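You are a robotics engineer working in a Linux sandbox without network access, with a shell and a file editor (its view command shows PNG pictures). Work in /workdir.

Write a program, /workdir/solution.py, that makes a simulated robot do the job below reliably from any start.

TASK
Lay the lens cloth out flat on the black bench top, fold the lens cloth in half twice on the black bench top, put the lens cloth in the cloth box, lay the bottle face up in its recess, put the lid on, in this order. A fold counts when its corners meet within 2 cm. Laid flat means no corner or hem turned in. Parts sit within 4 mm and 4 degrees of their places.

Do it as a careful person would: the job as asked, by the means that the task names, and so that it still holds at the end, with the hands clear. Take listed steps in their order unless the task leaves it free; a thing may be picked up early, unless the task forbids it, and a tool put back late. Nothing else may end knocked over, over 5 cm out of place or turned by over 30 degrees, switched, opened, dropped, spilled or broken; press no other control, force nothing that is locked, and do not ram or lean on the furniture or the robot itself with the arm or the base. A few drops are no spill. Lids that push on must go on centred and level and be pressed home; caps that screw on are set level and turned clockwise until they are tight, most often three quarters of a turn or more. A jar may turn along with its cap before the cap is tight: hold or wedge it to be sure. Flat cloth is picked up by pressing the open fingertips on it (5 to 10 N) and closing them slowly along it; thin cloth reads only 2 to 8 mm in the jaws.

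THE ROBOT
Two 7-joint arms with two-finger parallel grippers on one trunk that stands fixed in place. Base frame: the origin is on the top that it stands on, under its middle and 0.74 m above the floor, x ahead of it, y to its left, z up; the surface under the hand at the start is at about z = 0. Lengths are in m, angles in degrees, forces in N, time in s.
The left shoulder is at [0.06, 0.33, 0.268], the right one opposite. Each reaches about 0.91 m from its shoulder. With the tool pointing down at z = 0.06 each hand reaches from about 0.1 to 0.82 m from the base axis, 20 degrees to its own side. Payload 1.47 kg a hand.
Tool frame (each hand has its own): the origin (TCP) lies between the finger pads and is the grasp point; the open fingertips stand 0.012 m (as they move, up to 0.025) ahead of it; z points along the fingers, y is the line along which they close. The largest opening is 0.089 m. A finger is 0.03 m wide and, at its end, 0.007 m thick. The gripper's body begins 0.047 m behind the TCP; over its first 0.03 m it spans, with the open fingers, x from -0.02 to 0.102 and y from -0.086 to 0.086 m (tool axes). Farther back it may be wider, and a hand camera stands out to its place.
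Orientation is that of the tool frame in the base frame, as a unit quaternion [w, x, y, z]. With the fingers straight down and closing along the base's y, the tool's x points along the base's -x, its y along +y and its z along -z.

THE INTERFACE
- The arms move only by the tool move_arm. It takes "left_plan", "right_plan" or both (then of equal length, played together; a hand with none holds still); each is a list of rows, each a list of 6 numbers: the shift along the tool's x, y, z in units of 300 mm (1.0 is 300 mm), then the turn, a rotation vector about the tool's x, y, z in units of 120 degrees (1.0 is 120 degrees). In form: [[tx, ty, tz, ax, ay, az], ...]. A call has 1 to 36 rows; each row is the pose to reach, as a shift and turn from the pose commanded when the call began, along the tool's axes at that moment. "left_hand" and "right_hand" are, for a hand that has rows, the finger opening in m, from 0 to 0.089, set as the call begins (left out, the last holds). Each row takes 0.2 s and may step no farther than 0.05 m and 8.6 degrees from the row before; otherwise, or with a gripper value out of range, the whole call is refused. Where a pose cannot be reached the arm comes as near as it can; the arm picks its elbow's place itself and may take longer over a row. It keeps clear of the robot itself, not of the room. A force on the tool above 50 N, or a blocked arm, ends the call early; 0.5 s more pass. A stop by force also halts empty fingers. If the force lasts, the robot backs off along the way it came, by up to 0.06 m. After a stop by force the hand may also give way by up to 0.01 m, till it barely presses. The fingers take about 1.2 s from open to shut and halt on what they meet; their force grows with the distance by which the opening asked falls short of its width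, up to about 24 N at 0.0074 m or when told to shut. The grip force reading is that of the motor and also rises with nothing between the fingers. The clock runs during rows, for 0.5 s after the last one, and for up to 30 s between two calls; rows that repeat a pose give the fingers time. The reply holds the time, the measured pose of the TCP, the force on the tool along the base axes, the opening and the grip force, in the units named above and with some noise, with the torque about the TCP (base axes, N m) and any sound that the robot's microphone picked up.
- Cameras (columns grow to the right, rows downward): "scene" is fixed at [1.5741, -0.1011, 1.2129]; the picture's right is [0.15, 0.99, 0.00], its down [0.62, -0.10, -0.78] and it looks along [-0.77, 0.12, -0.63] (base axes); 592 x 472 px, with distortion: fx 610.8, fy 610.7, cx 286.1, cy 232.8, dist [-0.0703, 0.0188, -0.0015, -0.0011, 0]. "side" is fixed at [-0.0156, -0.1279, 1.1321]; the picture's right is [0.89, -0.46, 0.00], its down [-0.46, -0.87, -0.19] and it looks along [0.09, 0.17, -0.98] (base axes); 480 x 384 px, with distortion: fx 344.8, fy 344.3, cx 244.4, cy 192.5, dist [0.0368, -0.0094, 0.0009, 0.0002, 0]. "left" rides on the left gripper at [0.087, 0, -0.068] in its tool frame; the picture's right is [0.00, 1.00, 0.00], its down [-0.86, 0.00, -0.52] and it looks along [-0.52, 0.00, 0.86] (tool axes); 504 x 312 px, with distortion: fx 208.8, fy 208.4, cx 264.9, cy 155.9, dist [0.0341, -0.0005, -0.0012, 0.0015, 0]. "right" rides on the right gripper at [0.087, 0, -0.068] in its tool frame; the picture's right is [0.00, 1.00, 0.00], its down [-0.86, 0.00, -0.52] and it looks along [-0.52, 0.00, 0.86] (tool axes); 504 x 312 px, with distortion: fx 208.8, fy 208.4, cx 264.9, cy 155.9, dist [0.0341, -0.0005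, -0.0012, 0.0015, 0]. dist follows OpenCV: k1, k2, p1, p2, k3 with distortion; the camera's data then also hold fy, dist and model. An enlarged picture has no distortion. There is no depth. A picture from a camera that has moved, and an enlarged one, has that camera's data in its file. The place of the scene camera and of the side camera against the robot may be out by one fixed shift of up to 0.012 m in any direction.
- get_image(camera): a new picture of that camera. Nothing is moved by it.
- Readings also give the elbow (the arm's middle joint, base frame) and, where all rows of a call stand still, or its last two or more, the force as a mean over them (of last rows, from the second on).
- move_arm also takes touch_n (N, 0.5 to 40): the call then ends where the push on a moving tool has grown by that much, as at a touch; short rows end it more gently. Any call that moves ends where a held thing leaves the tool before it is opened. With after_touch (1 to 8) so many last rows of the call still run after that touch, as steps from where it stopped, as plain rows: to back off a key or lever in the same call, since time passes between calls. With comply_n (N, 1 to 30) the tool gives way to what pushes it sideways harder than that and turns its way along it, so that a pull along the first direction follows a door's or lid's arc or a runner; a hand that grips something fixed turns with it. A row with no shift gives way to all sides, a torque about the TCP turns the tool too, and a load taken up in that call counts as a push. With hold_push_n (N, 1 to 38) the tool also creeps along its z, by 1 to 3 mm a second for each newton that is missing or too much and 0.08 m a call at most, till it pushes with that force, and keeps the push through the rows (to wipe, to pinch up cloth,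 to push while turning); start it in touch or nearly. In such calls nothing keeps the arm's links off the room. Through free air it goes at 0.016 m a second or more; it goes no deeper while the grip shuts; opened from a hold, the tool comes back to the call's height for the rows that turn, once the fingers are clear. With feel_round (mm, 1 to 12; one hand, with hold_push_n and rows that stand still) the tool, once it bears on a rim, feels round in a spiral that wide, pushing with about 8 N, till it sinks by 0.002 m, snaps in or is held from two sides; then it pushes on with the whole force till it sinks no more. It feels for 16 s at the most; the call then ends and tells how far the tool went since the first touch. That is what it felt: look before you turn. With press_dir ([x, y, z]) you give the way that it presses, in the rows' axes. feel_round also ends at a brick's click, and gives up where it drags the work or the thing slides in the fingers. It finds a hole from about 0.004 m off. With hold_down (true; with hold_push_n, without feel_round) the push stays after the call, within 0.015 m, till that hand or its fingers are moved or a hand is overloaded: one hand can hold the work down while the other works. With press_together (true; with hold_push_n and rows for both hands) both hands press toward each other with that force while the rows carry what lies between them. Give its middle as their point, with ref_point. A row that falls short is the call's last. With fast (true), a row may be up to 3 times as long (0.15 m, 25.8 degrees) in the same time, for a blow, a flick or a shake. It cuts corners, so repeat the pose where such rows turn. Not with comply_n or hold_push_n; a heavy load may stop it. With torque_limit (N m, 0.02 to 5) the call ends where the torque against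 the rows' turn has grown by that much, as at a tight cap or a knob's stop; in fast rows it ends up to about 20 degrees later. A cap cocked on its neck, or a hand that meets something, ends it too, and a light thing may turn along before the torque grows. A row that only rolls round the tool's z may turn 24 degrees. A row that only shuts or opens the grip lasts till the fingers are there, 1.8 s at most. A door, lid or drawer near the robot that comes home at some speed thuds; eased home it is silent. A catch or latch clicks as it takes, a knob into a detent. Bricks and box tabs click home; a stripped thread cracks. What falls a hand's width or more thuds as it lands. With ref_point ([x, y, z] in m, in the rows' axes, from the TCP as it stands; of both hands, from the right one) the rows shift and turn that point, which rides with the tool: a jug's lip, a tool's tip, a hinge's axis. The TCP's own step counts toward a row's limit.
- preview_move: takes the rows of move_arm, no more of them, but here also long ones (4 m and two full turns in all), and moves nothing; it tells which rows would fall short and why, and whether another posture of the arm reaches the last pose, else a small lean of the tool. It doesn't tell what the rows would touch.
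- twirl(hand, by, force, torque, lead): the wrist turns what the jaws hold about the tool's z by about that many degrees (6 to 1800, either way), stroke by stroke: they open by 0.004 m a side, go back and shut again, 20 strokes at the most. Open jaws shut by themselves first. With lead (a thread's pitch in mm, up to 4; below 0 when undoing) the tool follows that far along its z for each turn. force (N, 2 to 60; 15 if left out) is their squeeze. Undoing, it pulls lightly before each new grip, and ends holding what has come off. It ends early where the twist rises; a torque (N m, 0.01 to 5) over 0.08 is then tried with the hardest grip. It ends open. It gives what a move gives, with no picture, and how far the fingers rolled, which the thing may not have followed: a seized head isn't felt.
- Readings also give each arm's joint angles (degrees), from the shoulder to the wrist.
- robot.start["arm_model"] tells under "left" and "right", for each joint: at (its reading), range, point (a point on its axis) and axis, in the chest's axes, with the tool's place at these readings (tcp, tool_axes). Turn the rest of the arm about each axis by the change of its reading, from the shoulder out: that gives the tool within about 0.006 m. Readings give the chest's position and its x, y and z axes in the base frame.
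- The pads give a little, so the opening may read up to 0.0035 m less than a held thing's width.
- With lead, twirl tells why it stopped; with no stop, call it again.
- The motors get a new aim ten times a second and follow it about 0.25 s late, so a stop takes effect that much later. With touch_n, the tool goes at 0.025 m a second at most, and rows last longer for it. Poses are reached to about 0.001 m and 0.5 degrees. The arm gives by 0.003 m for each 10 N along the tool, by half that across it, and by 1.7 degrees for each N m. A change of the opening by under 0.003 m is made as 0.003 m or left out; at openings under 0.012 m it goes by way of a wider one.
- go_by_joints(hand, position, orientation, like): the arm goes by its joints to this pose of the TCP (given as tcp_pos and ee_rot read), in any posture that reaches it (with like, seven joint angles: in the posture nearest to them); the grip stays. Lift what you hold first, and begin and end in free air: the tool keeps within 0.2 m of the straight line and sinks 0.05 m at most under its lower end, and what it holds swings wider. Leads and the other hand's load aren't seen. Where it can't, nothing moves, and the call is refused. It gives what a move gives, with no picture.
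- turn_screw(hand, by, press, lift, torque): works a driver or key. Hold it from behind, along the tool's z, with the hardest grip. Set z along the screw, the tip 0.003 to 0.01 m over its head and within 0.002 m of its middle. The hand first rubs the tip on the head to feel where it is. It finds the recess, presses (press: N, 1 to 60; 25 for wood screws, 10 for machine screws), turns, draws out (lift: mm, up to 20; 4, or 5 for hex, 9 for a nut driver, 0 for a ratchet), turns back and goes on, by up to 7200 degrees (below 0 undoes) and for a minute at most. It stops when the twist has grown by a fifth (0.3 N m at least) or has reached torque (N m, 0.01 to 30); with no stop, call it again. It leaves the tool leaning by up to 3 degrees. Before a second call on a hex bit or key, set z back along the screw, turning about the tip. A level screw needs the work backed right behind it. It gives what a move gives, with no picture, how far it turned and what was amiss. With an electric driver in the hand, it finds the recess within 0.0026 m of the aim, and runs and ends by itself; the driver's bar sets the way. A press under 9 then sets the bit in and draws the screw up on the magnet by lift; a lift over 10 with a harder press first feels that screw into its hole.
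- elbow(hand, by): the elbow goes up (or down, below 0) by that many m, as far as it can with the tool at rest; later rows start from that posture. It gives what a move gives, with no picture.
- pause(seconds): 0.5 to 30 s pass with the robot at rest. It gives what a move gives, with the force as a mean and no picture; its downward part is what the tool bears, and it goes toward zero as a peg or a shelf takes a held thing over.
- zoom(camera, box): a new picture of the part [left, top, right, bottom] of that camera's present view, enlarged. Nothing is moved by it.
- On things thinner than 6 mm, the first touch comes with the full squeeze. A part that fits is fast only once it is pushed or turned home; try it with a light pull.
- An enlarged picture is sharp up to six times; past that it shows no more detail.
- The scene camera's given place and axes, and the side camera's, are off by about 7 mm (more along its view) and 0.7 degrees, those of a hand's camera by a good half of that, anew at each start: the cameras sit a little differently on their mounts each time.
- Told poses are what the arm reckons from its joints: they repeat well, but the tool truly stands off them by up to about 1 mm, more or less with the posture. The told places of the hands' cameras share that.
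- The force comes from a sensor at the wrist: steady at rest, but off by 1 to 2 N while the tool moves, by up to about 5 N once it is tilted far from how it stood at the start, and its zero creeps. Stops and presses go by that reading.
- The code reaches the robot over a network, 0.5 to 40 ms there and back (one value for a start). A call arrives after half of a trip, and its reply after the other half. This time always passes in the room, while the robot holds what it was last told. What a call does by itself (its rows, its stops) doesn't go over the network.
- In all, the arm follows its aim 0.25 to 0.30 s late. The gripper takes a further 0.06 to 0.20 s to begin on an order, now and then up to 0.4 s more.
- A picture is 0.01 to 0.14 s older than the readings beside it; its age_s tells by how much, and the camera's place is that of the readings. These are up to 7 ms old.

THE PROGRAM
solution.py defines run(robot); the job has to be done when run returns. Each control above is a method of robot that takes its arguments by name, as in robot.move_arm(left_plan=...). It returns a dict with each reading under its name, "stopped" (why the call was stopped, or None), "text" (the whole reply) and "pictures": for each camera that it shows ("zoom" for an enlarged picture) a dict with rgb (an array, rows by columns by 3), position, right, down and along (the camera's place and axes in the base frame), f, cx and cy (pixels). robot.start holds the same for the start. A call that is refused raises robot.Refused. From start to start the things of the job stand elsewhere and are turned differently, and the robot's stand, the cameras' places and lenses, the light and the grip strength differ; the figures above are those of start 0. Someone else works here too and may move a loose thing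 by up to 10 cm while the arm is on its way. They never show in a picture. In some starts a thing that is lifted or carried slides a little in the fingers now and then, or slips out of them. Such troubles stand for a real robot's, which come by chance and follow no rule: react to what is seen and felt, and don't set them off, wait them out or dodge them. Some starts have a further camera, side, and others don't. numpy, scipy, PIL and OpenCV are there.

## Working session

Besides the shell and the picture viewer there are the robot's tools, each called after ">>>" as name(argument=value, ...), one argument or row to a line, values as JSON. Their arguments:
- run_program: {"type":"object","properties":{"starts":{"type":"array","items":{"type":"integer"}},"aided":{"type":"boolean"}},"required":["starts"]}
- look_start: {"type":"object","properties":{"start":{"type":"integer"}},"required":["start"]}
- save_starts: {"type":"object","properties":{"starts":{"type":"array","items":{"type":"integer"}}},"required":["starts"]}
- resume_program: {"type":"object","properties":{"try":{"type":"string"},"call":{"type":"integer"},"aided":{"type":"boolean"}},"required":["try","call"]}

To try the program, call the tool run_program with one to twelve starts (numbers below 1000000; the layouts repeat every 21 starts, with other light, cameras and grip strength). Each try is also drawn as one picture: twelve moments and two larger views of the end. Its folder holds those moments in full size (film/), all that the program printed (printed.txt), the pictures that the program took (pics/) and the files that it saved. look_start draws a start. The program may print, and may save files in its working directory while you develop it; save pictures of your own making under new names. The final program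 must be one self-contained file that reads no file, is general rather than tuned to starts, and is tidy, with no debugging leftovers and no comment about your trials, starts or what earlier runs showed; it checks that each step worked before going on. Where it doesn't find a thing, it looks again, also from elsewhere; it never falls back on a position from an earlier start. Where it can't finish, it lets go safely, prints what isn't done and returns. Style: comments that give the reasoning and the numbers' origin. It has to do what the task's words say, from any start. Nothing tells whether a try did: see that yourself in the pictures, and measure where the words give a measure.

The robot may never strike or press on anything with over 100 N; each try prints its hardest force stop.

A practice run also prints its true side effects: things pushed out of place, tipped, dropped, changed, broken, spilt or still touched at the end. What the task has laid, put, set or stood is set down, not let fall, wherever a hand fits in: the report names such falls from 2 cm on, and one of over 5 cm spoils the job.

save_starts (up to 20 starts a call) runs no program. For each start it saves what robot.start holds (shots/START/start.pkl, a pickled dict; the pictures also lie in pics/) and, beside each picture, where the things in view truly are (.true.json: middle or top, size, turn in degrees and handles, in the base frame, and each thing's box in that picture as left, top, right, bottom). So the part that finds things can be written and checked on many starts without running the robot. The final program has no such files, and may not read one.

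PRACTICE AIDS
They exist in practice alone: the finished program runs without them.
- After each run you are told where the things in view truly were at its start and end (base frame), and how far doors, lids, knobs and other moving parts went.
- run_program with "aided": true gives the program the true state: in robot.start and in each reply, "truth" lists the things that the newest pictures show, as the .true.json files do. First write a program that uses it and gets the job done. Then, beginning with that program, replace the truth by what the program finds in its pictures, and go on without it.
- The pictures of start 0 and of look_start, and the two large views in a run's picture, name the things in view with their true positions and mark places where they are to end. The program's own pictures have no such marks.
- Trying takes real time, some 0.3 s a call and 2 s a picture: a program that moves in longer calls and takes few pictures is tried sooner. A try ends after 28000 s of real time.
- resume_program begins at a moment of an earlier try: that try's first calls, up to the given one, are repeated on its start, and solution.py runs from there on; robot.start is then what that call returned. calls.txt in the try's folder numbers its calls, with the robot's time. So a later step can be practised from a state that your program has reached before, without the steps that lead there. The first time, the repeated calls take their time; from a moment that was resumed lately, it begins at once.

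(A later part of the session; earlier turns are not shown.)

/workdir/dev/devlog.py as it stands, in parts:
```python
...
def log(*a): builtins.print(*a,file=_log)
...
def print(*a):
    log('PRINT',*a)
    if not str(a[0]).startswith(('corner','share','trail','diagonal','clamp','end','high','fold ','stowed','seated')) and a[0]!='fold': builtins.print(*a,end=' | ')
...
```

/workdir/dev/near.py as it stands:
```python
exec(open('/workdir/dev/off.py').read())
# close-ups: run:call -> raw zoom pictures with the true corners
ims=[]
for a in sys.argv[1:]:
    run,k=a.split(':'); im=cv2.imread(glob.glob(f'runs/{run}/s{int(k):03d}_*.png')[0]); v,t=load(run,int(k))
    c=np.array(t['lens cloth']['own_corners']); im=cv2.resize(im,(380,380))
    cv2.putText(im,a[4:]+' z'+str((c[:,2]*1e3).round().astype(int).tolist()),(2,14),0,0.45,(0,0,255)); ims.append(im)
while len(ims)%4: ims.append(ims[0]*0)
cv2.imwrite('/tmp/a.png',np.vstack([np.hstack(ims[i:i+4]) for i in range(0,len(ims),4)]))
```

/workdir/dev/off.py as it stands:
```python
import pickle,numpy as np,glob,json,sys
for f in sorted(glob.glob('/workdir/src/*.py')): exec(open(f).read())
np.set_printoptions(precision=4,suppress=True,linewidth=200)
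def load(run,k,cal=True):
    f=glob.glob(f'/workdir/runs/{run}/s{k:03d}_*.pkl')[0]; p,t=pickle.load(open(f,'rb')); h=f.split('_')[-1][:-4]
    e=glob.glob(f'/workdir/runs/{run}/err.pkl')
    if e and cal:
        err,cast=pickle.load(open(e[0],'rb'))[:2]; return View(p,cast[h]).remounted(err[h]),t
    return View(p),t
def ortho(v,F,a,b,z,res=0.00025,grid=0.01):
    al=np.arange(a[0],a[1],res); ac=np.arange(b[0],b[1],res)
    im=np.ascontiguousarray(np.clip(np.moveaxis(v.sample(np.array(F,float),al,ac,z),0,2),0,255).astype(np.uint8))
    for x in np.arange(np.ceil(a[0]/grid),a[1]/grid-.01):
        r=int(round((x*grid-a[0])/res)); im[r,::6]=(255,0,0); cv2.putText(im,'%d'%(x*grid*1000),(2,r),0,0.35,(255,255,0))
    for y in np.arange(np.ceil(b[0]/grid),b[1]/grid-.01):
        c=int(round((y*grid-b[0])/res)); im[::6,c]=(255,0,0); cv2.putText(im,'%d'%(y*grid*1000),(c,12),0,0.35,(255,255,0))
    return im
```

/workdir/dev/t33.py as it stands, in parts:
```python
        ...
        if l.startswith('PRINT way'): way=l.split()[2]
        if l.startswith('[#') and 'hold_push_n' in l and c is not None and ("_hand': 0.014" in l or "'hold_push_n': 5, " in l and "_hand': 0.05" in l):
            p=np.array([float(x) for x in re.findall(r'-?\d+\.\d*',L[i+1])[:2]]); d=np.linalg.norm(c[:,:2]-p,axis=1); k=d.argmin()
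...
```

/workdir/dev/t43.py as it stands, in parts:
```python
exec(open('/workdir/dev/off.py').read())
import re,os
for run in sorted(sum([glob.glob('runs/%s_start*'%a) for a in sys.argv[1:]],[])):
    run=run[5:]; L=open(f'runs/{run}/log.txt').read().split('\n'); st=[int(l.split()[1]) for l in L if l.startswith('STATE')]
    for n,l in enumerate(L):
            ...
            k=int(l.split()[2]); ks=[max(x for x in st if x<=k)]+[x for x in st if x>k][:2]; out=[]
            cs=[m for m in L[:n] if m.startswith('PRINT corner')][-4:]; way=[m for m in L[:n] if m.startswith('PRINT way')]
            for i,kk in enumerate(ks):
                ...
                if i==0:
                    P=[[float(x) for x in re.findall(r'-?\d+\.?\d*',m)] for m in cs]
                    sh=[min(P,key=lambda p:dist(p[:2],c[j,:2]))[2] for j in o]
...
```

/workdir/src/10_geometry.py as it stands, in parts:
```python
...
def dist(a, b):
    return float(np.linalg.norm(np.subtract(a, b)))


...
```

```bash
cd /workdir && cat > dev/t44.py <<'E'
exec(open('/workdir/dev/off.py').read())
import re
for run in sys.argv[1:]:
    print('==',run); L=open(f'runs/{run}/log.txt').read().split('\n'); c=None; out=''
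    for l in L:
        if l.startswith('   cloth'):
            v=eval(l[9:l.index(']]')+2]); c=np.array(v); top=float(l.split()[-1]); op=l.split()[-3]
        if l.startswith('STATE'):
            o=sorted(range(4),key=lambda j:(c[j,0]<c[:,0].mean(),c[j,1]<c[:,1].mean()))
            out+='\n#%s %s '%tuple(l.split()[1:3])
            if float(op)>0.9: out+='%s z%s top%d d%d,%d '%(o,(c[o,2]*1e3).round().astype(int).tolist(),top*1e3,445.5-1e3*dist(c[o[0],:2],c[o[3],:2]),445.5-1e3*dist(c[o[1],:2],c[o[2],:2]))
        if l.startswith('PRINT corner'):
            p=[float(x) for x in re.findall(r'-?\d+\.?\d*',l)]; j=np.argmin(np.linalg.norm(c[o,:2]-p[:2],axis=1))
            out+='%s:%d/%d '%(['FL','FR','NL','NR'][j],p[2],p[3])
        if l.startswith('BEGIN') and 'tend' not in l: out+=l.split()[1]+' '
        if l.startswith('PRINT way'): out+=l[6:]+' '
    print(out)
E
python3 dev/t44.py 063_start74 063_start67 063_start68 063_start71
```

```text
== 063_start74

#64 0.19 unfurl 
#166 0.59 way 1 -1 spread 
#203 0.85 draw 
#214 0.98 [3, 2, 0, 1] z[18, 1, 8, 1] top18 d26,9 NR:5/0 FR:5/0 FL:15/9 tease 
#230 0.99 [3, 2, 0, 1] z[11, 1, 3, 1] top11 d26,9 draw 
#241 0.99 [3, 2, 0, 1] z[11, 1, 7, 1] top11 d27,9 NR:6/0 FR:5/0 FL:13/3 tease 
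#257 0.99 [3, 2, 0, 1] z[11, 1, 4, 1] top11 d26,10 NR:4/0 FR:7/0 FL:15/2 tease 
#273 0.99 [3, 2, 0, 1] z[11, 1, 3, 1] top11 d26,9 NR:4/0 FR:7/0 FL:14/2 NL:7/4 way 1 0 spread 
#317 0.84 draw 
#328 0.99 [3, 2, 0, 1] z[18, 1, 3, 1] top18 d60,6 FL:19/7 tease 
#340 0.99 [3, 2, 0, 1] z[11, 1, 1, 1] top11 d50,6 FL:15/4 tease 
#352 0.99 [3, 2, 0, 1] z[11, 1, 1, 1] top11 d50,7 draw 
#363 0.98 [3, 2, 0, 1] z[11, 1, 1, 1] top12 d57,6 FL:14/3 tease 
#375 1.0 [3, 2, 0, 1] z[11, 1, 1, 1] top11 d50,7 NL:6/1 NR:15/7 tease 
#389 0.99 [3, 2, 0, 1] z[11, 1, 1, 1] top11 d48,6 NL:6/1 NR:14/1 tease 
#403 1.0 [3, 2, 0, 1] z[11, 1, 1, 1] top11 d46,6 NR:14/1 tease 
#415 0.99 [3, 2, 0, 1] z[11, 1, 1, 1] top11 d46,6 NL:6/2 NR:14/1 FR:5/0 FL:14/3 way 1 -1 spread 
#462 0.86 draw 
#471 0.99 [2, 1, 3, 0] z[1, 1, 11, 6] top11 d7,28 FL:4/0 NL:18/6 tease 
#484 0.98 [2, 1, 3, 0] z[1, 1, 11, 6] top11 d7,26 NR:5/5 FR:5/0 FL:5/0 NL:17/6 tease 
#501 0.98 [2, 1, 3, 0] z[1, 1, 11, 6] top11 d7,26 NR:5/4 FR:5/0 FL:5/0 NL:17/8 tease 
#520 1.0 [2, 1, 3, 0] z[1, 1, 11, 6] top11 d6,26 NR:5/3 FR:5/0 FL:5/0 NL:17/6 way 1 1 spread 
#567 0.85 draw 
#578 0.99 [3, 2, 0, 1] z[15, 1, 9, 1] top15 d53,7 NR:20/1 knead 
#593 1.0 [3, 2, 0, 1] z[15, 1, 9, 1] top15 d52,8 draw 
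#604 0.99 [3, 2, 0, 1] z[14, 1, 6, 1] top14 d45,7 NR:16/5 tease 
#616 1.0 [3, 2, 0, 1] z[15, 1, 9, 1] top15 d45,7 NR:15/1 tease 
#628 0.99 [3, 2, 0, 1] z[15, 1, 9, 1] top15 d45,6 NR:14/0 FR:6/1 FL:17/15 knead 
#645 0.98 [3, 2, 0, 1] z[13, 1, 6, 1] top13 d45,6 NL:6/6 NR:14/0 FR:6/0 FL:22/10 knead 
#664 0.98 [3, 2, 0, 1] z[9, -5, 6, 1] top10 d52,8 draw 
#675 0.99 [3, 2, 0, 1] z[19, 1, 9, 1] top19 d55,9 NR:15/1 FR:5/0 FL:22/10 knead 
#692 0.98 [3, 2, 0, 1] z[10, 0, 7, 1] top11 d49,6 draw 
#704 0.99 [3, 2, 0, 1] z[19, 1, 8, 1] top19 d56,7 NR:15/0 FR:6/0 FL:22/13 NL:8/9 way 1 0 spread 
#750 0.86 draw 
#761 0.99 [3, 2, 0, 1] z[18, 1, 8, 1] top18 d55,6 FL:20/7 tease 
#773 1.0 [3, 2, 0, 1] z[11, 1, 6, 1] top11 d49,6 NL:5/4 NR:15/0 tease 
#787 0.98 [3, 2, 0, 1] z[11, 1, 8, 1] top11 d48,7 NR:15/0 tease 
#799 0.99 [3, 2, 0, 1] z[11, 1, 8, 1] top11 d49,7 NR:15/0 tease 
#812 1.0 [3, 2, 0, 1] z[11, 1, 8, 1] top11 d48,6 NR:16/0 FR:6/0 FL:14/4 tease 
#828 0.99 [3, 2, 0, 1] z[11, 1, 6, 1] top11 d47,6 NR:15/2 FR:6/0 FL:15/4 tease 
#844 1.0 [3, 2, 0, 1] z[11, 1, 6, 1] top11 d47,6 NL:5/5 NR:14/1 FR:6/0 FL:15/4 way 1 1 spread 
#887 0.82 draw 
#896 0.98 [0, 3, 1, 2] z[5, 18, 1, 1] top18 d8,55 NR:8/2 FR:19/7 tease 
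#910 0.99 [0, 3, 1, 2] z[3, 12, 1, 1] top13 d7,48 NR:7/0 FR:15/5 tease 
#923 0.99 [0, 3, 1, 2] z[3, 12, 1, 1] top12 d7,48 draw 
#933 1.0 [0, 3, 1, 2] z[5, 12, 1, 1] top15 d8,50 NR:7/0 FR:15/7 tease 
#946 0.98 [0, 3, 1, 2] z[3, 12, 1, 1] top12 d8,48 NR:7/0 FR:16/5 FL:3/1 NL:16/1 tease 
#963 1.0 [0, 3, 1, 2] z[4, 12, 1, 1] top12 d8,47 NR:7/1 FR:14/5 FL:3/2 NL:16/1 tease 
#980 0.99 [0, 3, 1, 2] z[4, 12, 1, 1] top12 d7,47 NR:7/0 FR:14/5 FL:4/3 NL:16/1 tease 
#997 1.0 [0, 3, 1, 2] z[4, 12, 1, 1] top12 d8,47 NL:16/1 NR:7/0 FR:14/5 FL:4/2 way 1 0 spread 
#1043 0.81 draw 
#1052 1.0 [0, 3, 1, 2] z[2, 15, 1, 1] top15 d7,45 draw 
#1063 0.99 [0, 3, 1, 2] z[2, 15, 1, 1] top15 d7,46 FL:3/0 
== 063_start67

#47 0.22 unfurl 
#183 0.46 way 1 -1 spread 
#218 0.41 draw 
#228 0.49 unfurl 
#289 0.37 way 1 -1 spread 
#327 0.82 draw 
#336 0.95 [3, 2, 0, 1] z[16, 8, 14, 1] top16 d34,4 draw 
#347 0.96 [3, 2, 0, 1] z[16, 8, 14, 2] top18 d35,4 draw 
#358 0.96 [3, 2, 0, 1] z[16, 8, 14, 2] top17 d34,5 FL:6/11 knead 
#371 0.96 [3, 2, 0, 1] z[5, 7, 15, 1] top15 d29,5 FL:2/2 NL:9/10 knead 
#386 0.94 [3, 2, 0, 1] z[6, 7, 8, 1] top16 d31,11 NL:11/5 tease 
#397 0.95 [3, 2, 0, 1] z[6, 7, 5, 1] top16 d31,3 FL:2/2 NL:6/2 NR:13/0 tease 
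#413 0.96 [3, 2, 0, 1] z[6, 7, 5, 1] top14 d26,3 FL:2/2 NL:6/2 NR:9/0 tease 
#428 0.96 [3, 2, 0, 1] z[6, 7, 5, 1] top14 d25,3 FL:2/2 NL:6/2 NR:8/0 FR:3/3 first_fold 
#457 0.51 second_fold 
#496 0.27 
#502 0.27 draw 
#513 0.27 unfurl 
#577 0.62 unfurl 
#637 0.42 way 1 -1 spread 
#674 0.75 draw 
#685 0.93 [3, 0, 2, 1] z[1, 5, 1, 16] top17 d64,8 draw 
#696 0.94 [3, 0, 2, 1] z[1, 6, 1, 16] top17 d58,7 FL:16/0 tease 
#708 0.95 [3, 0, 2, 1] z[1, 6, 1, 20] top20 d58,8 FL:16/0 tease 
#720 0.96 [3, 0, 2, 1] z[1, 8, 1, 21] top21 d53,5 draw 
#731 0.95 [3, 0, 2, 1] z[1, 10, 1, 18] top18 d46,5 FL:13/9 tease 
#742 0.96 [3, 0, 2, 1] z[1, 10, 1, 20] top20 d34,5 FL:6/0 NL:6/0 NR:19/15 knead 
#761 0.95 [3, 0, 2, 1] z[1, 10, 1, 15] top16 d40,6 FL:6/0 NL:5/0 NR:29/12 knead 
#781 0.95 [3, 0, 2, 1] z[1, 10, 1, 9] top16 d34,6 FL:6/0 NL:4/0 NR:28/7 knead 
#803 0.96 [3, 0, 2, 1] z[1, 10, 1, 1] top15 d35,5 draw 
#814 0.98 [3, 0, 2, 1] z[1, 7, 1, 1] top11 d22,4 FL:7/0 NL:5/0 NR:16/2 FR:1/1 way 1 0 spread 
#859 0.86 draw 
#868 0.97 [3, 0, 2, 1] z[1, 4, 1, 1] top14 d44,4 FL:16/9 tease 
#879 0.97 [3, 0, 2, 1] z[1, 4, 1, 1] top13 d42,4 FL:15/5 tease 
#891 1.0 [3, 0, 2, 1] z[1, 4, 1, 1] top11 d40,4 draw 
#902 0.99 [3, 0, 2, 1] z[1, 4, 1, 1] top12 d30,4 FL:11/7 tease 
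#913 0.98 [3, 0, 2, 1] z[1, 4, 1, 1] top11 d20,4 FL:7/0 NL:5/0 NR:14/1 tease 
#929 0.98 [3, 0, 2, 1] z[1, 4, 1, 1] top10 d13,4 FL:7/0 NL:5/0 NR:7/0 FR:4/1 first_fold 
#958 0.5 second_fold 
== 063_start68

#79 0.2 unfurl 
#152 0.52 way 1 0 spread 
#190 0.7 draw 
#201 1.0 [2, 1, 3, 0] z[7, -13, 1, 1] top7 d0,13 draw 
#211 1.0 [2, 1, 3, 0] z[7, 19, 1, 1] top19 d0,16 draw 
#222 1.0 [2, 1, 3, 0] z[7, 21, 1, 1] top21 d0,18 draw 
#234 1.0 [2, 1, 3, 0] z[7, 21, 1, 1] top21 d0,18 FL:1/1 NL:6/2 NR:1/0 FR:13/9 tease 
#254 1.0 [2, 1, 3, 0] z[8, 14, 1, 1] top14 d0,23 FL:2/2 NL:5/0 NR:2/0 FR:14/7 tease 
#272 1.0 [2, 1, 3, 0] z[8, 14, 1, 1] top14 d0,24 FL:1/1 NL:5/1 NR:2/0 FR:14/3 tease 
#290 1.0 [2, 1, 3, 0] z[8, 14, 1, 1] top14 d0,20 FL:2/2 NL:5/1 NR:2/0 FR:13/16 way 1 -1 spread 
#336 0.87 draw 
#347 1.0 [1, 0, 2, 3] z[14, 1, 9, 3] top14 d29,2 NR:5/0 FR:4/0 FL:13/9 tease 
#362 1.0 [1, 0, 2, 3] z[14, 1, 9, 4] top14 d28,2 draw 
#373 1.0 [1, 0, 2, 3] z[14, 1, 9, 3] top14 d27,2 NR:4/0 FR:4/0 FL:12/8 tease 
#388 1.0 [1, 0, 2, 3] z[13, 1, 9, 4] top13 d26,2 NR:4/1 FR:4/0 FL:13/8 tease 
#403 0.99 [1, 0, 2, 3] z[13, 1, 9, 4] top13 d26,2 NR:4/0 FR:4/0 FL:12/8 NL:5/7 way 1 0 spread 
#449 0.83 draw 
#458 0.98 [1, 0, 2, 3] z[15, 1, 8, 3] top15 d33,4 FL:13/10 knead 
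#471 0.99 [1, 0, 2, 3] z[10, 1, 8, 4] top10 d14,2 draw 
#482 0.99 [1, 0, 2, 3] z[11, 1, 8, 3] top11 d11,2 FL:5/5 NL:5/5 NR:4/0 FR:4/0 first_fold 
#511 0.5 second_fold 
#550 0.27 stow pack_bottle close_box 
== 063_start71

#48 0.18 unfurl 
#110 0.38 way 1 -1 spread 
#149 0.87 draw 
#158 0.95 [1, 2, 0, 3] z[1, 1, 1, 1] top23 d44,3 FL:5/0 NL:0/0 NR:12/1 tease 
#174 0.96 [1, 2, 0, 3] z[1, 1, 1, 1] top16 d36,1 FL:5/2 NL:-1/0 NR:12/2 tease 
#189 0.99 [1, 2, 0, 3] z[1, 1, 1, 1] top9 d31,0 NR:13/2 tease 
#200 1.0 [1, 2, 0, 3] z[1, 1, 1, 1] top8 d29,-1 NR:13/2 FR:3/0 FL:4/2 NL:1/0 way 1 0 spread 
#245 0.88 draw 
#254 0.99 [1, 2, 0, 3] z[1, 1, 1, 1] top9 d32,2 draw 
#264 0.99 [1, 2, 0, 3] z[1, 1, 1, 1] top9 d32,1 FL:6/0 NL:3/0 NR:15/2 tease 
#279 1.0 [1, 2, 0, 3] z[1, 1, 1, 1] top8 d29,2 FL:6/2 NL:2/0 NR:14/1 tease 
#298 1.0 [1, 2, 0, 3] z[1, 1, 1, 1] top8 d29,2 FL:7/1 NL:2/0 NR:14/1 tease 
#319 1.0 [1, 2, 0, 3] z[1, 1, 1, 1] top8 d29,2 FL:7/1 NL:2/0 NR:14/1 FR:4/0 way 1 -1 spread 
#366 0.86 draw 
#375 1.0 [2, 3, 1, 0] z[1, 1, 1, 1] top11 d0,19 FL:3/0 NL:10/2 tease 
#389 1.0 [2, 3, 1, 0] z[1, 1, 1, 1] top10 d0,11 FL:3/0 NL:5/0 NR:2/0 FR:9/0 first_fold 
#418 0.5 second_fold 
#457 0.26 stow pack_bottle close_box 
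```

```bash
cd /workdir && ls runs/063_start71/s1[5-9]*png runs/063_start71/s20*png runs/063_start74/s2[0-8]*png runs/063_start74/s4[0-2]*png | xargs -n1 basename | tr '\n' ' '; python3 dev/near.py 063_start71:158 063_start71:164 063_start71:200 063_start71:202 063_start74:214 063_start74:220 063_start74:273 063_start74:279 063_start74:415 063_start74:419 063_start74:423 063_start74:421
```

```text
s158_right.png s160_right.png s162_right.png s164_right.png s174_right.png s176_right.png s178_right.png s180_right.png s189_right.png s191_right.png s200_right.png s202_right.png s204_right.png s206_right.png s208_right.png s203_right.png s214_right.png s216_right.png s218_right.png s220_right.png s230_right.png s241_right.png s243_right.png s245_right.png s247_right.png s257_right.png s259_right.png s261_right.png s263_right.png s273_right.png s275_right.png s277_right.png s279_right.png s281_right.png s284_right.png s403_right.png s405_right.png s415_right.png s417_right.png s420_right.png s422_right.png s424_right.png s427_right.png Traceback (most recent call last):
  File "/workdir/dev/near.py", line 5, in <module>
    run,k=a.split(':'); im=cv2.imread(glob.glob(f'runs/{run}/s{int(k):03d}_*.png')[0]); v,t=load(run,int(k))
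                                      ~~~~~~~~~~~~~~~~~~~~~~~~~~~~~~~~~~~~~~~~~~~~^^^
IndexError: list index out of range
```

```bash
cd /workdir && python3 dev/near.py 063_start71:158 063_start71:164 063_start71:200 063_start71:202 063_start74:214 063_start74:220 063_start74:273 063_start74:279 063_start74:415 063_start74:420 063_start74:424 063_start74:422
```

```text
(no output)
```

View /tmp/a.png

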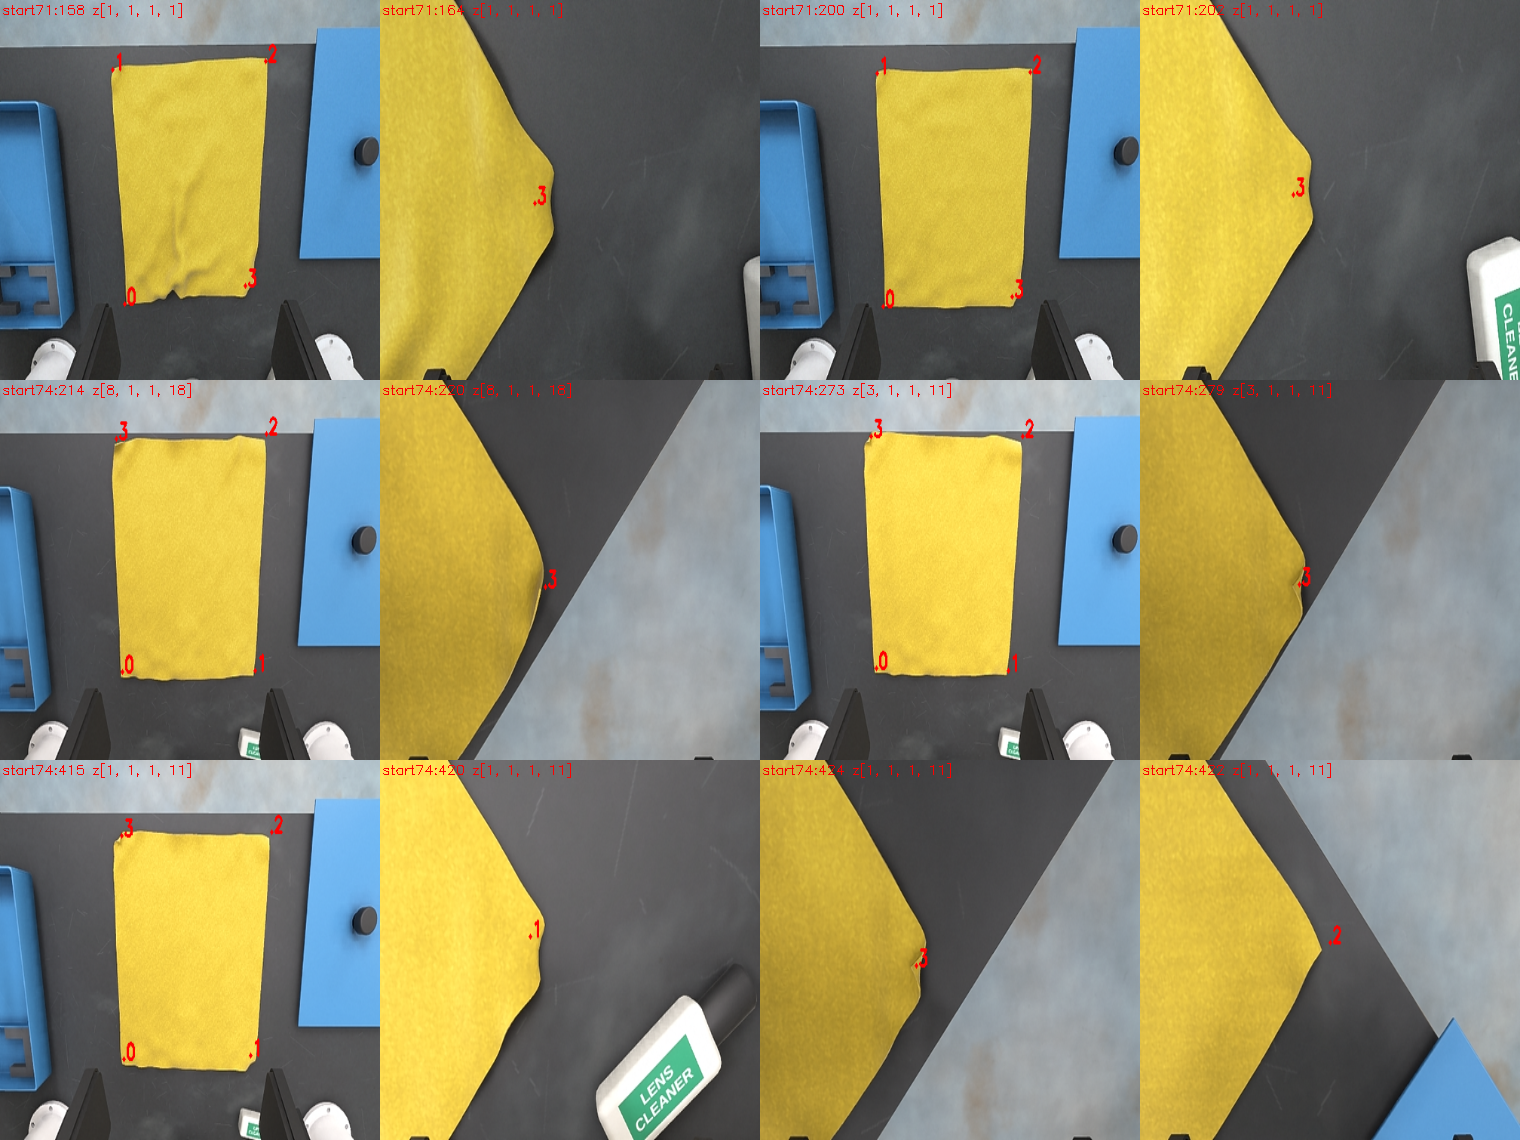

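```bash
cd /workdir && for r in 056_start2 057_start2 058_start2 059_start2 061_start21 055_start21; do echo "== $r"; grep PRINT runs/$r/log.txt | cut -c1-160 | head -24; done
```

```text
== 056_start2
PRINT flat #4 [[177, 193, 1], [184, -120, 8], [497, -118, 5], [493, 192, 1]] top 0.01
PRINT [3. 2. 4. 2.]
PRINT left True 0.0025
PRINT right False 0.0009
== 057_start2
PRINT flat #4 [[177, 193, 1], [184, -120, 8], [497, -118, 5], [493, 192, 1]] top 0.01
PRINT [3. 2. 4. 2.]
PRINT left True 0.0025
PRINT right True 0.0012
PRINT half 0.14
== 058_start2
PRINT flat #4 [[177, 193, 1], [184, -120, 8], [497, -118, 5], [493, 192, 1]] top 0.01
PRINT [3. 2. 4. 2.]
PRINT left True 0.0025
PRINT right True 0.0019
PRINT half 0.14
PRINT flat #39 [[223, 224, 1], [238, -89, 9], [535, -68, -21], [527, 228, -13]] top 0.01
PRINT [ 3.  4. 27. 12.]
PRINT left False 0.0
PRINT right False 0.0
== 059_start2
PRINT flat #4 [[177, 193, 1], [184, -120, 8], [497, -118, 5], [493, 192, 1]] top 0.01
PRINT [3. 2. 4. 2.]
PRINT left True 0.0025
PRINT right True 0.0019
PRINT half 0.14500000000000002
PRINT flat #42 [[184, 189, 1], [208, -124, 9], [498, -96, 3], [490, 201, 1]] top 0.018
PRINT [4. 3. 8. 5.]
PRINT left True 0.0028
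PRINT right True 0.0028
PRINT half 0.135
PRINT flat #78 [[189, 155, 1], [266, -126, 1], [512, -112, 1], [480, 178, 1]] top 0.027
PRINT [ 5. 39.  3.  1.]
PRINT left True 0.0031
PRINT right True 0.0031
PRINT half 0.115
PRINT flat #110 [[203, 159, 1], [279, -87, 1], [523, -97, 1], [492, 174, 4]] top 0.044
PRINT [ 1.  4. 18.  0.]
== 061_start21
PRINT start #6 [484. 183.  16.] | 
PRINT w37.5
PRINT w20.0
PRINT w50.5
PRINT knead20 #17 [484. 183.  16.] | 
PRINT w37.5
PRINT w10.5
PRINT w50.5
PRINT knead12 #28 [492. 187.   2.] | 
PRINT w38.0
PRINT w2.7
PRINT w49.5
PRINT knead0 #39 [494. 188.   2.] | 
PRINT pinch w2.5
PRINT curl #53 [504. 201.   2.] | 
PRINT w38.0
PRINT w11.5
PRINT w50.0
PRINT knead12 #66 [524. 214.   5.] | 
PRINT pinch w2.7
PRINT curl #82 [528. 232. -19.] | 
PRINT w38.0
PRINT w12.5
PRINT w50.5
== 055_start21
PRINT start #5 [[180, 192, 8], [185, -119, 1], [497, -122, 6], [484, 183, 16]] top 0.016
PRINT out #13 [[225, 189, 8], [224, -120, 1], [538, -126, -7], [533, 181, 13]] top 0.013
PRINT down #18 [[231, 195, 8], [225, -118, 1], [538, -126, -8], [529, 184, -23]] top 0.008
PRINT up #21 [[231, 195, 8], [225, -118, 1], [538, -126, -8], [541, 180, -13]] top 0.008
PRINT back #29 [[187, 195, 8], [185, -119, 1], [498, -123, 5], [495, 183, 16]] top 0.016
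PRINT hang #48 [[186, 88, 22], [196, 79, 21], [508, 65, 24], [493, 92, 26]] top 0.177
PRINT std #51 [[186, 17, 9], [193, 14, 3], [510, 10, 1], [495, 15, 17]] top 0.025
PRINT hang #55 [[187, 130, 21], [198, 125, 21], [510, 114, 25], [491, 139, 28]] top 0.178
PRINT drag #58 [[186, 18, 9], [193, 14, 3], [510, 9, 1], [496, 14, 17]] top 0.024
PRINT hang #62 [[187, 130, 22], [197, 124, 22], [510, 116, 24], [491, 140, 28]] top 0.178
PRINT flat #65 [[187, 17, 9], [194, 13, 2], [511, 7, 1], [497, 14, 17]] top 0.026
PRINT open #68 [[187, 17, 9], [194, 13, 2], [511, 7, 1], [496, 14, 17]] top 0.023
PRINT free #71 [[187, 17, 9], [194, 13, 2], [511, 7, 1], [496, 14, 17]] top 0.017
```

```bash
cd /workdir && cat > dev/t45.py <<'E'
exec(open('/workdir/dev/off.py').read())
import re
for run in sorted(sum([glob.glob('runs/%s_start*'%a) for a in sys.argv[1:]],[])):
    L=open(run+'/log.txt').read().split('\n'); c=None; out=run[9:]+' '; held={}; t=0; cur=''; started=False; n=0
    for l in L:
        if l.startswith('[#'): t=float(l.split()[1][:-1]); cur=l
        if l.startswith('   cloth'):
            c=np.array(eval(l[9:l.index(']]')+2])); top=float(l.split()[-1]); op=float(l.split()[-3])
        m=re.match(r'\s+(left|right) \[(.*?)\] F .* w ([\d.]+) ',l)
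        if m and started:
            h=m.group(1); p=np.array(m.group(2).split(),float); w=float(m.group(3))
            if h not in held and "'hold_push_n': 8" in cur and 0.001<w<0.008 and "_hand': 0.0" in cur:
                d=np.linalg.norm(c[:,:2]-p[:2],axis=1); j=int(d.argmin()); held[h]=(j,d[j],t,w)
            elif h in held and w>0.02:
                j,d,t0,w0=held.pop(h); out+='%s%s(%d,%ds) '%(h[0],j if d<0.045 else '-',d*1e3,t-t0)
        if l.startswith('BEGIN'):
            started=started or 'unfurl' in l
            if 'unfurl' in l: out+='U: '
            if 'first_fold' in l: out+='FOLD'; break
        if l.startswith('PRINT way'): out+='S%s: '%l.split()[2]
        if l.startswith('BEGIN tend') and not out.endswith('] '):
            o=sorted(range(4),key=lambda j:(c[j,0]<c[:,0].mean(),c[j,1]<c[:,1].mean())); mid=(c[0,:2]+c[2,:2])/2
            out+='\n     %s z%s short1,3[%d,%d] '%(o,(c[:,2]*1e3).round().astype(int).tolist(),222.7-1e3*dist(c[1,:2],mid),222.7-1e3*dist(c[3,:2],mid)); n+=1
            if n==2: break
    print(out)
E
python3 dev/t45.py 062 063
```

```text
start54 U: l2(26,22s) l-(81,17s) r0(19,42s) S1: l3(17,27s) r0(16,47s) 
     [3, 0, 2, 1] z[3, 1, 1, 1] short1,3[7,12] FOLD
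start55 U: l2(20,22s) r-(56,23s) l2(18,20s) l-(84,20s) r1(27,55s) S1: l3(15,22s) r0(7,40s) 
     [3, 0, 2, 1] z[1, 1, 1, 11] short1,3[13,17] S1: l3(17,36s) r0(17,21s) 
     [3, 0, 2, 1] z[1, 1, 1, 10] short1,3[9,17] 
start56 U: l2(11,10s) l2(17,16s) r1(11,19s) l-(48,15s) l-(62,21s) r0(16,63s) U: l2(15,21s) l-(82,19s) r0(16,45s) S1: l3(16,25s) r0(10,50s) S1: l0(17,28s) r1(3,46s) S1: l0(17,27s) S1: l0(17,26s) r1(3,47s) 
     [0, 1, 3, 2] z[13, 26, 1, 10] short1,3[25,15] S1: l0(17,44s) r1(12,21s) 
     [0, 1, 3, 2] z[14, 15, 1, 9] short1,3[35,6] 
start57 U: r2(41,25s) l0(18,53s) r-(77,25s) U: r0(22,18s) l2(19,23s) r0(16,22s) l2(19,57s) r-(82,20s) S1: l3(19,27s) r0(14,43s) 
     [3, 0, 2, 1] z[6, 17, 1, 1] short1,3[10,11] FOLD
start58 U: l-(66,18s) r0(42,15s) l2(18,23s) l-(68,22s) r0(18,58s) S-1: l0(16,35s) r3(17,17s) S1: l1(17,44s) r2(17,26s) 
     [1, 2, 0, 3] z[2, 1, 1, 12] short1,3[7,22] FOLD
start59 U: l0(31,18s) l-(75,17s) r2(20,45s) S1: l-(95,26s) r3(17,15s) S-1: l2(17,39s) r3(18,24s) 
     [1, 0, 2, 3] z[1, 14, 9, 1] short1,3[25,16] 
start60 U: r2(22,23s) l0(19,9s) l0(24,48s) r-(81,18s) S1: l0(14,45s) r3(15,26s) 
     [0, 3, 1, 2] z[1, 9, 7, 1] short1,3[5,17] FOLD
start61 U: l0(17,19s) r2(7,17s) l0(20,18s) l-(78,24s) r2(19,55s) S1: l1(15,26s) r2(20,46s) 
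     [1, 2, 0, 3] z[1, 14, 1, 1] short1,3[21,6] FOLD
start62 U: r-(74,20s) r-(79,18s) S-1: l1(17,23s) r0(15,48s) U: r2(15,25s) l0(18,57s) r-(76,25s) S-1: l1(18,27s) r0(16,47s) S1: l1(19,48s) r2(16,24s) 
     [1, 2, 0, 3] z[10, 10, 1, 4] short1,3[15,4] FOLD
start63 U: l0(31,17s) l-(84,16s) r2(18,41s) S1: l1(17,25s) r2(17,43s) 
     [1, 2, 0, 3] z[4, 6, 1, 1] short1,3[8,7] FOLD
start64 U: l0(32,25s) r2(21,23s) l-(51,21s) l-(45,18s) r2(25,42s) S1: l1(17,23s) 
     [1, 2, 0, 3] z[1, 9, 5, 3] short1,3[17,4] FOLD
start65 U: l0(36,22s) r2(18,51s) S1: l1(15,19s) r2(17,34s) S-1: l0(24,31s) r3(24,18s) S-1: l0(38,19s) r3(24,33s) S1: l2(16,25s) r3(24,47s) S1: l2(15,37s) r3(20,17s) 
     [2, 3, 1, 0] z[1, 9, 1, 1] short1,3[8,5] FOLD
start66 U: r2(33,25s) l0(19,58s) r-(78,24s) S1: l0(17,46s) r3(15,23s) S-1: l0(28,21s) r1(22,37s) S1: l0(22,44s) r3(14,27s) 
     [0, 3, 1, 2] z[2, 1, 6, 1] short1,3[11,11] FOLD
start67 U: l2(41,17s) r0(36,16s) l2(19,18s) l-(69,23s) r0(19,60s) S1: l3(15,20s) r0(19,45s) U: l0(24,20s) l-(55,17s) r2(20,49s) S1: l3(15,25s) r2(21,42s) 
     [3, 2, 0, 1] z[14, 2, 8, 16] short1,3[22,11] FOLD
start68 U: l2(23,18s) l-(79,19s) r0(21,52s) S1: l2(16,22s) r-(57,39s) 
     [2, 1, 3, 0] z[1, 21, 7, 1] short1,3[16,1] S1: l1(8,28s) r0(17,53s) 
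     [1, 0, 2, 3] z[1, 14, 9, 3] short1,3[26,2] 
start69 U: l0(28,23s) l-(81,22s) r2(19,53s) S1: l1(14,23s) r2(16,36s) 
     [1, 2, 0, 3] z[1, 1, 5, 1] short1,3[8,5] FOLD
start70 U: r2(13,23s) l0(21,50s) r-(72,17s) S1: l0(24,49s) r1(14,24s) 
     [0, 1, 3, 2] z[1, 1, 1, 1] short1,3[14,1] FOLD
start71 U: l0(36,21s) l-(75,18s) r2(17,47s) S1: l1(16,29s) r2(18,46s) 
     [1, 2, 0, 3] z[1, 1, 1, 1] short1,3[7,37] S1: l1(17,37s) r2(16,22s) 
     [1, 2, 0, 3] z[1, 1, 1, 1] short1,3[10,22] 
start72 U: l0(28,18s) l-(85,16s) r2(21,49s) S1: l3(15,27s) r2(18,47s) 
     [3, 2, 0, 1] z[1, 1, 10, 1] short1,3[0,10] FOLD
start73 U: r2(24,15s) l0(18,45s) r-(64,18s) U: r0(14,18s) l2(11,53s) r-(71,17s) U: r2(16,27s) l0(19,46s) r-(58,21s) S1: l3(17,21s) r2(16,42s) 
     [3, 2, 0, 1] z[3, 1, 2, 1] short1,3[4,11] FOLD
start74 U: l0(35,15s) r2(20,23s) l-(46,24s) l-(91,20s) r2(19,55s) S1: l3(14,22s) r2(19,47s) 
     [3, 2, 0, 1] z[8, 1, 1, 18] short1,3[4,22] S1: l3(8,25s) r2(19,41s) 
     [3, 2, 0, 1] z[3, 1, 1, 18] short1,3[30,29] 
start75 U: l2(25,20s) r0(20,48s) S1: l1(16,21s) r0(20,45s) S-1: r0(19,22s) U: l-(61,14s) r2(21,42s) S1: l3(14,28s) r2(20,53s) 
     [3, 2, 0, 1] z[2, 9, 12, 1] short1,3[21,9] FOLD
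start76 U: l2(13,22s) l-(77,20s) r0(17,54s) S-1: l0(16,52s) r3(16,28s) 
     [1, 2, 0, 3] z[11, 20, 1, 5] short1,3[27,15] FOLD
start77 U: l0(31,18s) r2(18,19s) l-(66,18s) l-(53,15s) r-(77,43s) S-1: l-(118,9s) l-(79,21s) r-(76,63s) S1: l0(17,37s) r3(14,20s) U: U: U: U: U: U: U: U: U: U: U: U: U: U: U: U: U: U: U: U: U: U: U: U: U: U: U: U: U: U: U: U: U: U: U: U: 
```

```bash
cd /workdir && cat > dev/t46.py <<'E'
import glob,re,sys,os
out=[]
for d in sorted(sum([glob.glob('runs/%s_start*'%a) for a in sys.argv[1:]],[])):
    st=''; k=0
    for l in open(d+'/log.txt'):
        if l.startswith('BEGIN') and l.split()[1] in('first_fold','second_fold','stow','unfurl'): st=l.split()[1]
        if l.startswith('[#') and 'zoom' in l: k=int(l[2:].split()[0]); cam=l
        if l.startswith('PRINT TRUE') and st=='stow' and 'left' in cam: out.append('%s:%d'%(d[5:],k))
print(' '.join(out))
E
python3 dev/near.py $(python3 dev/t46.py 062 063)
```

```text
(no output)
```

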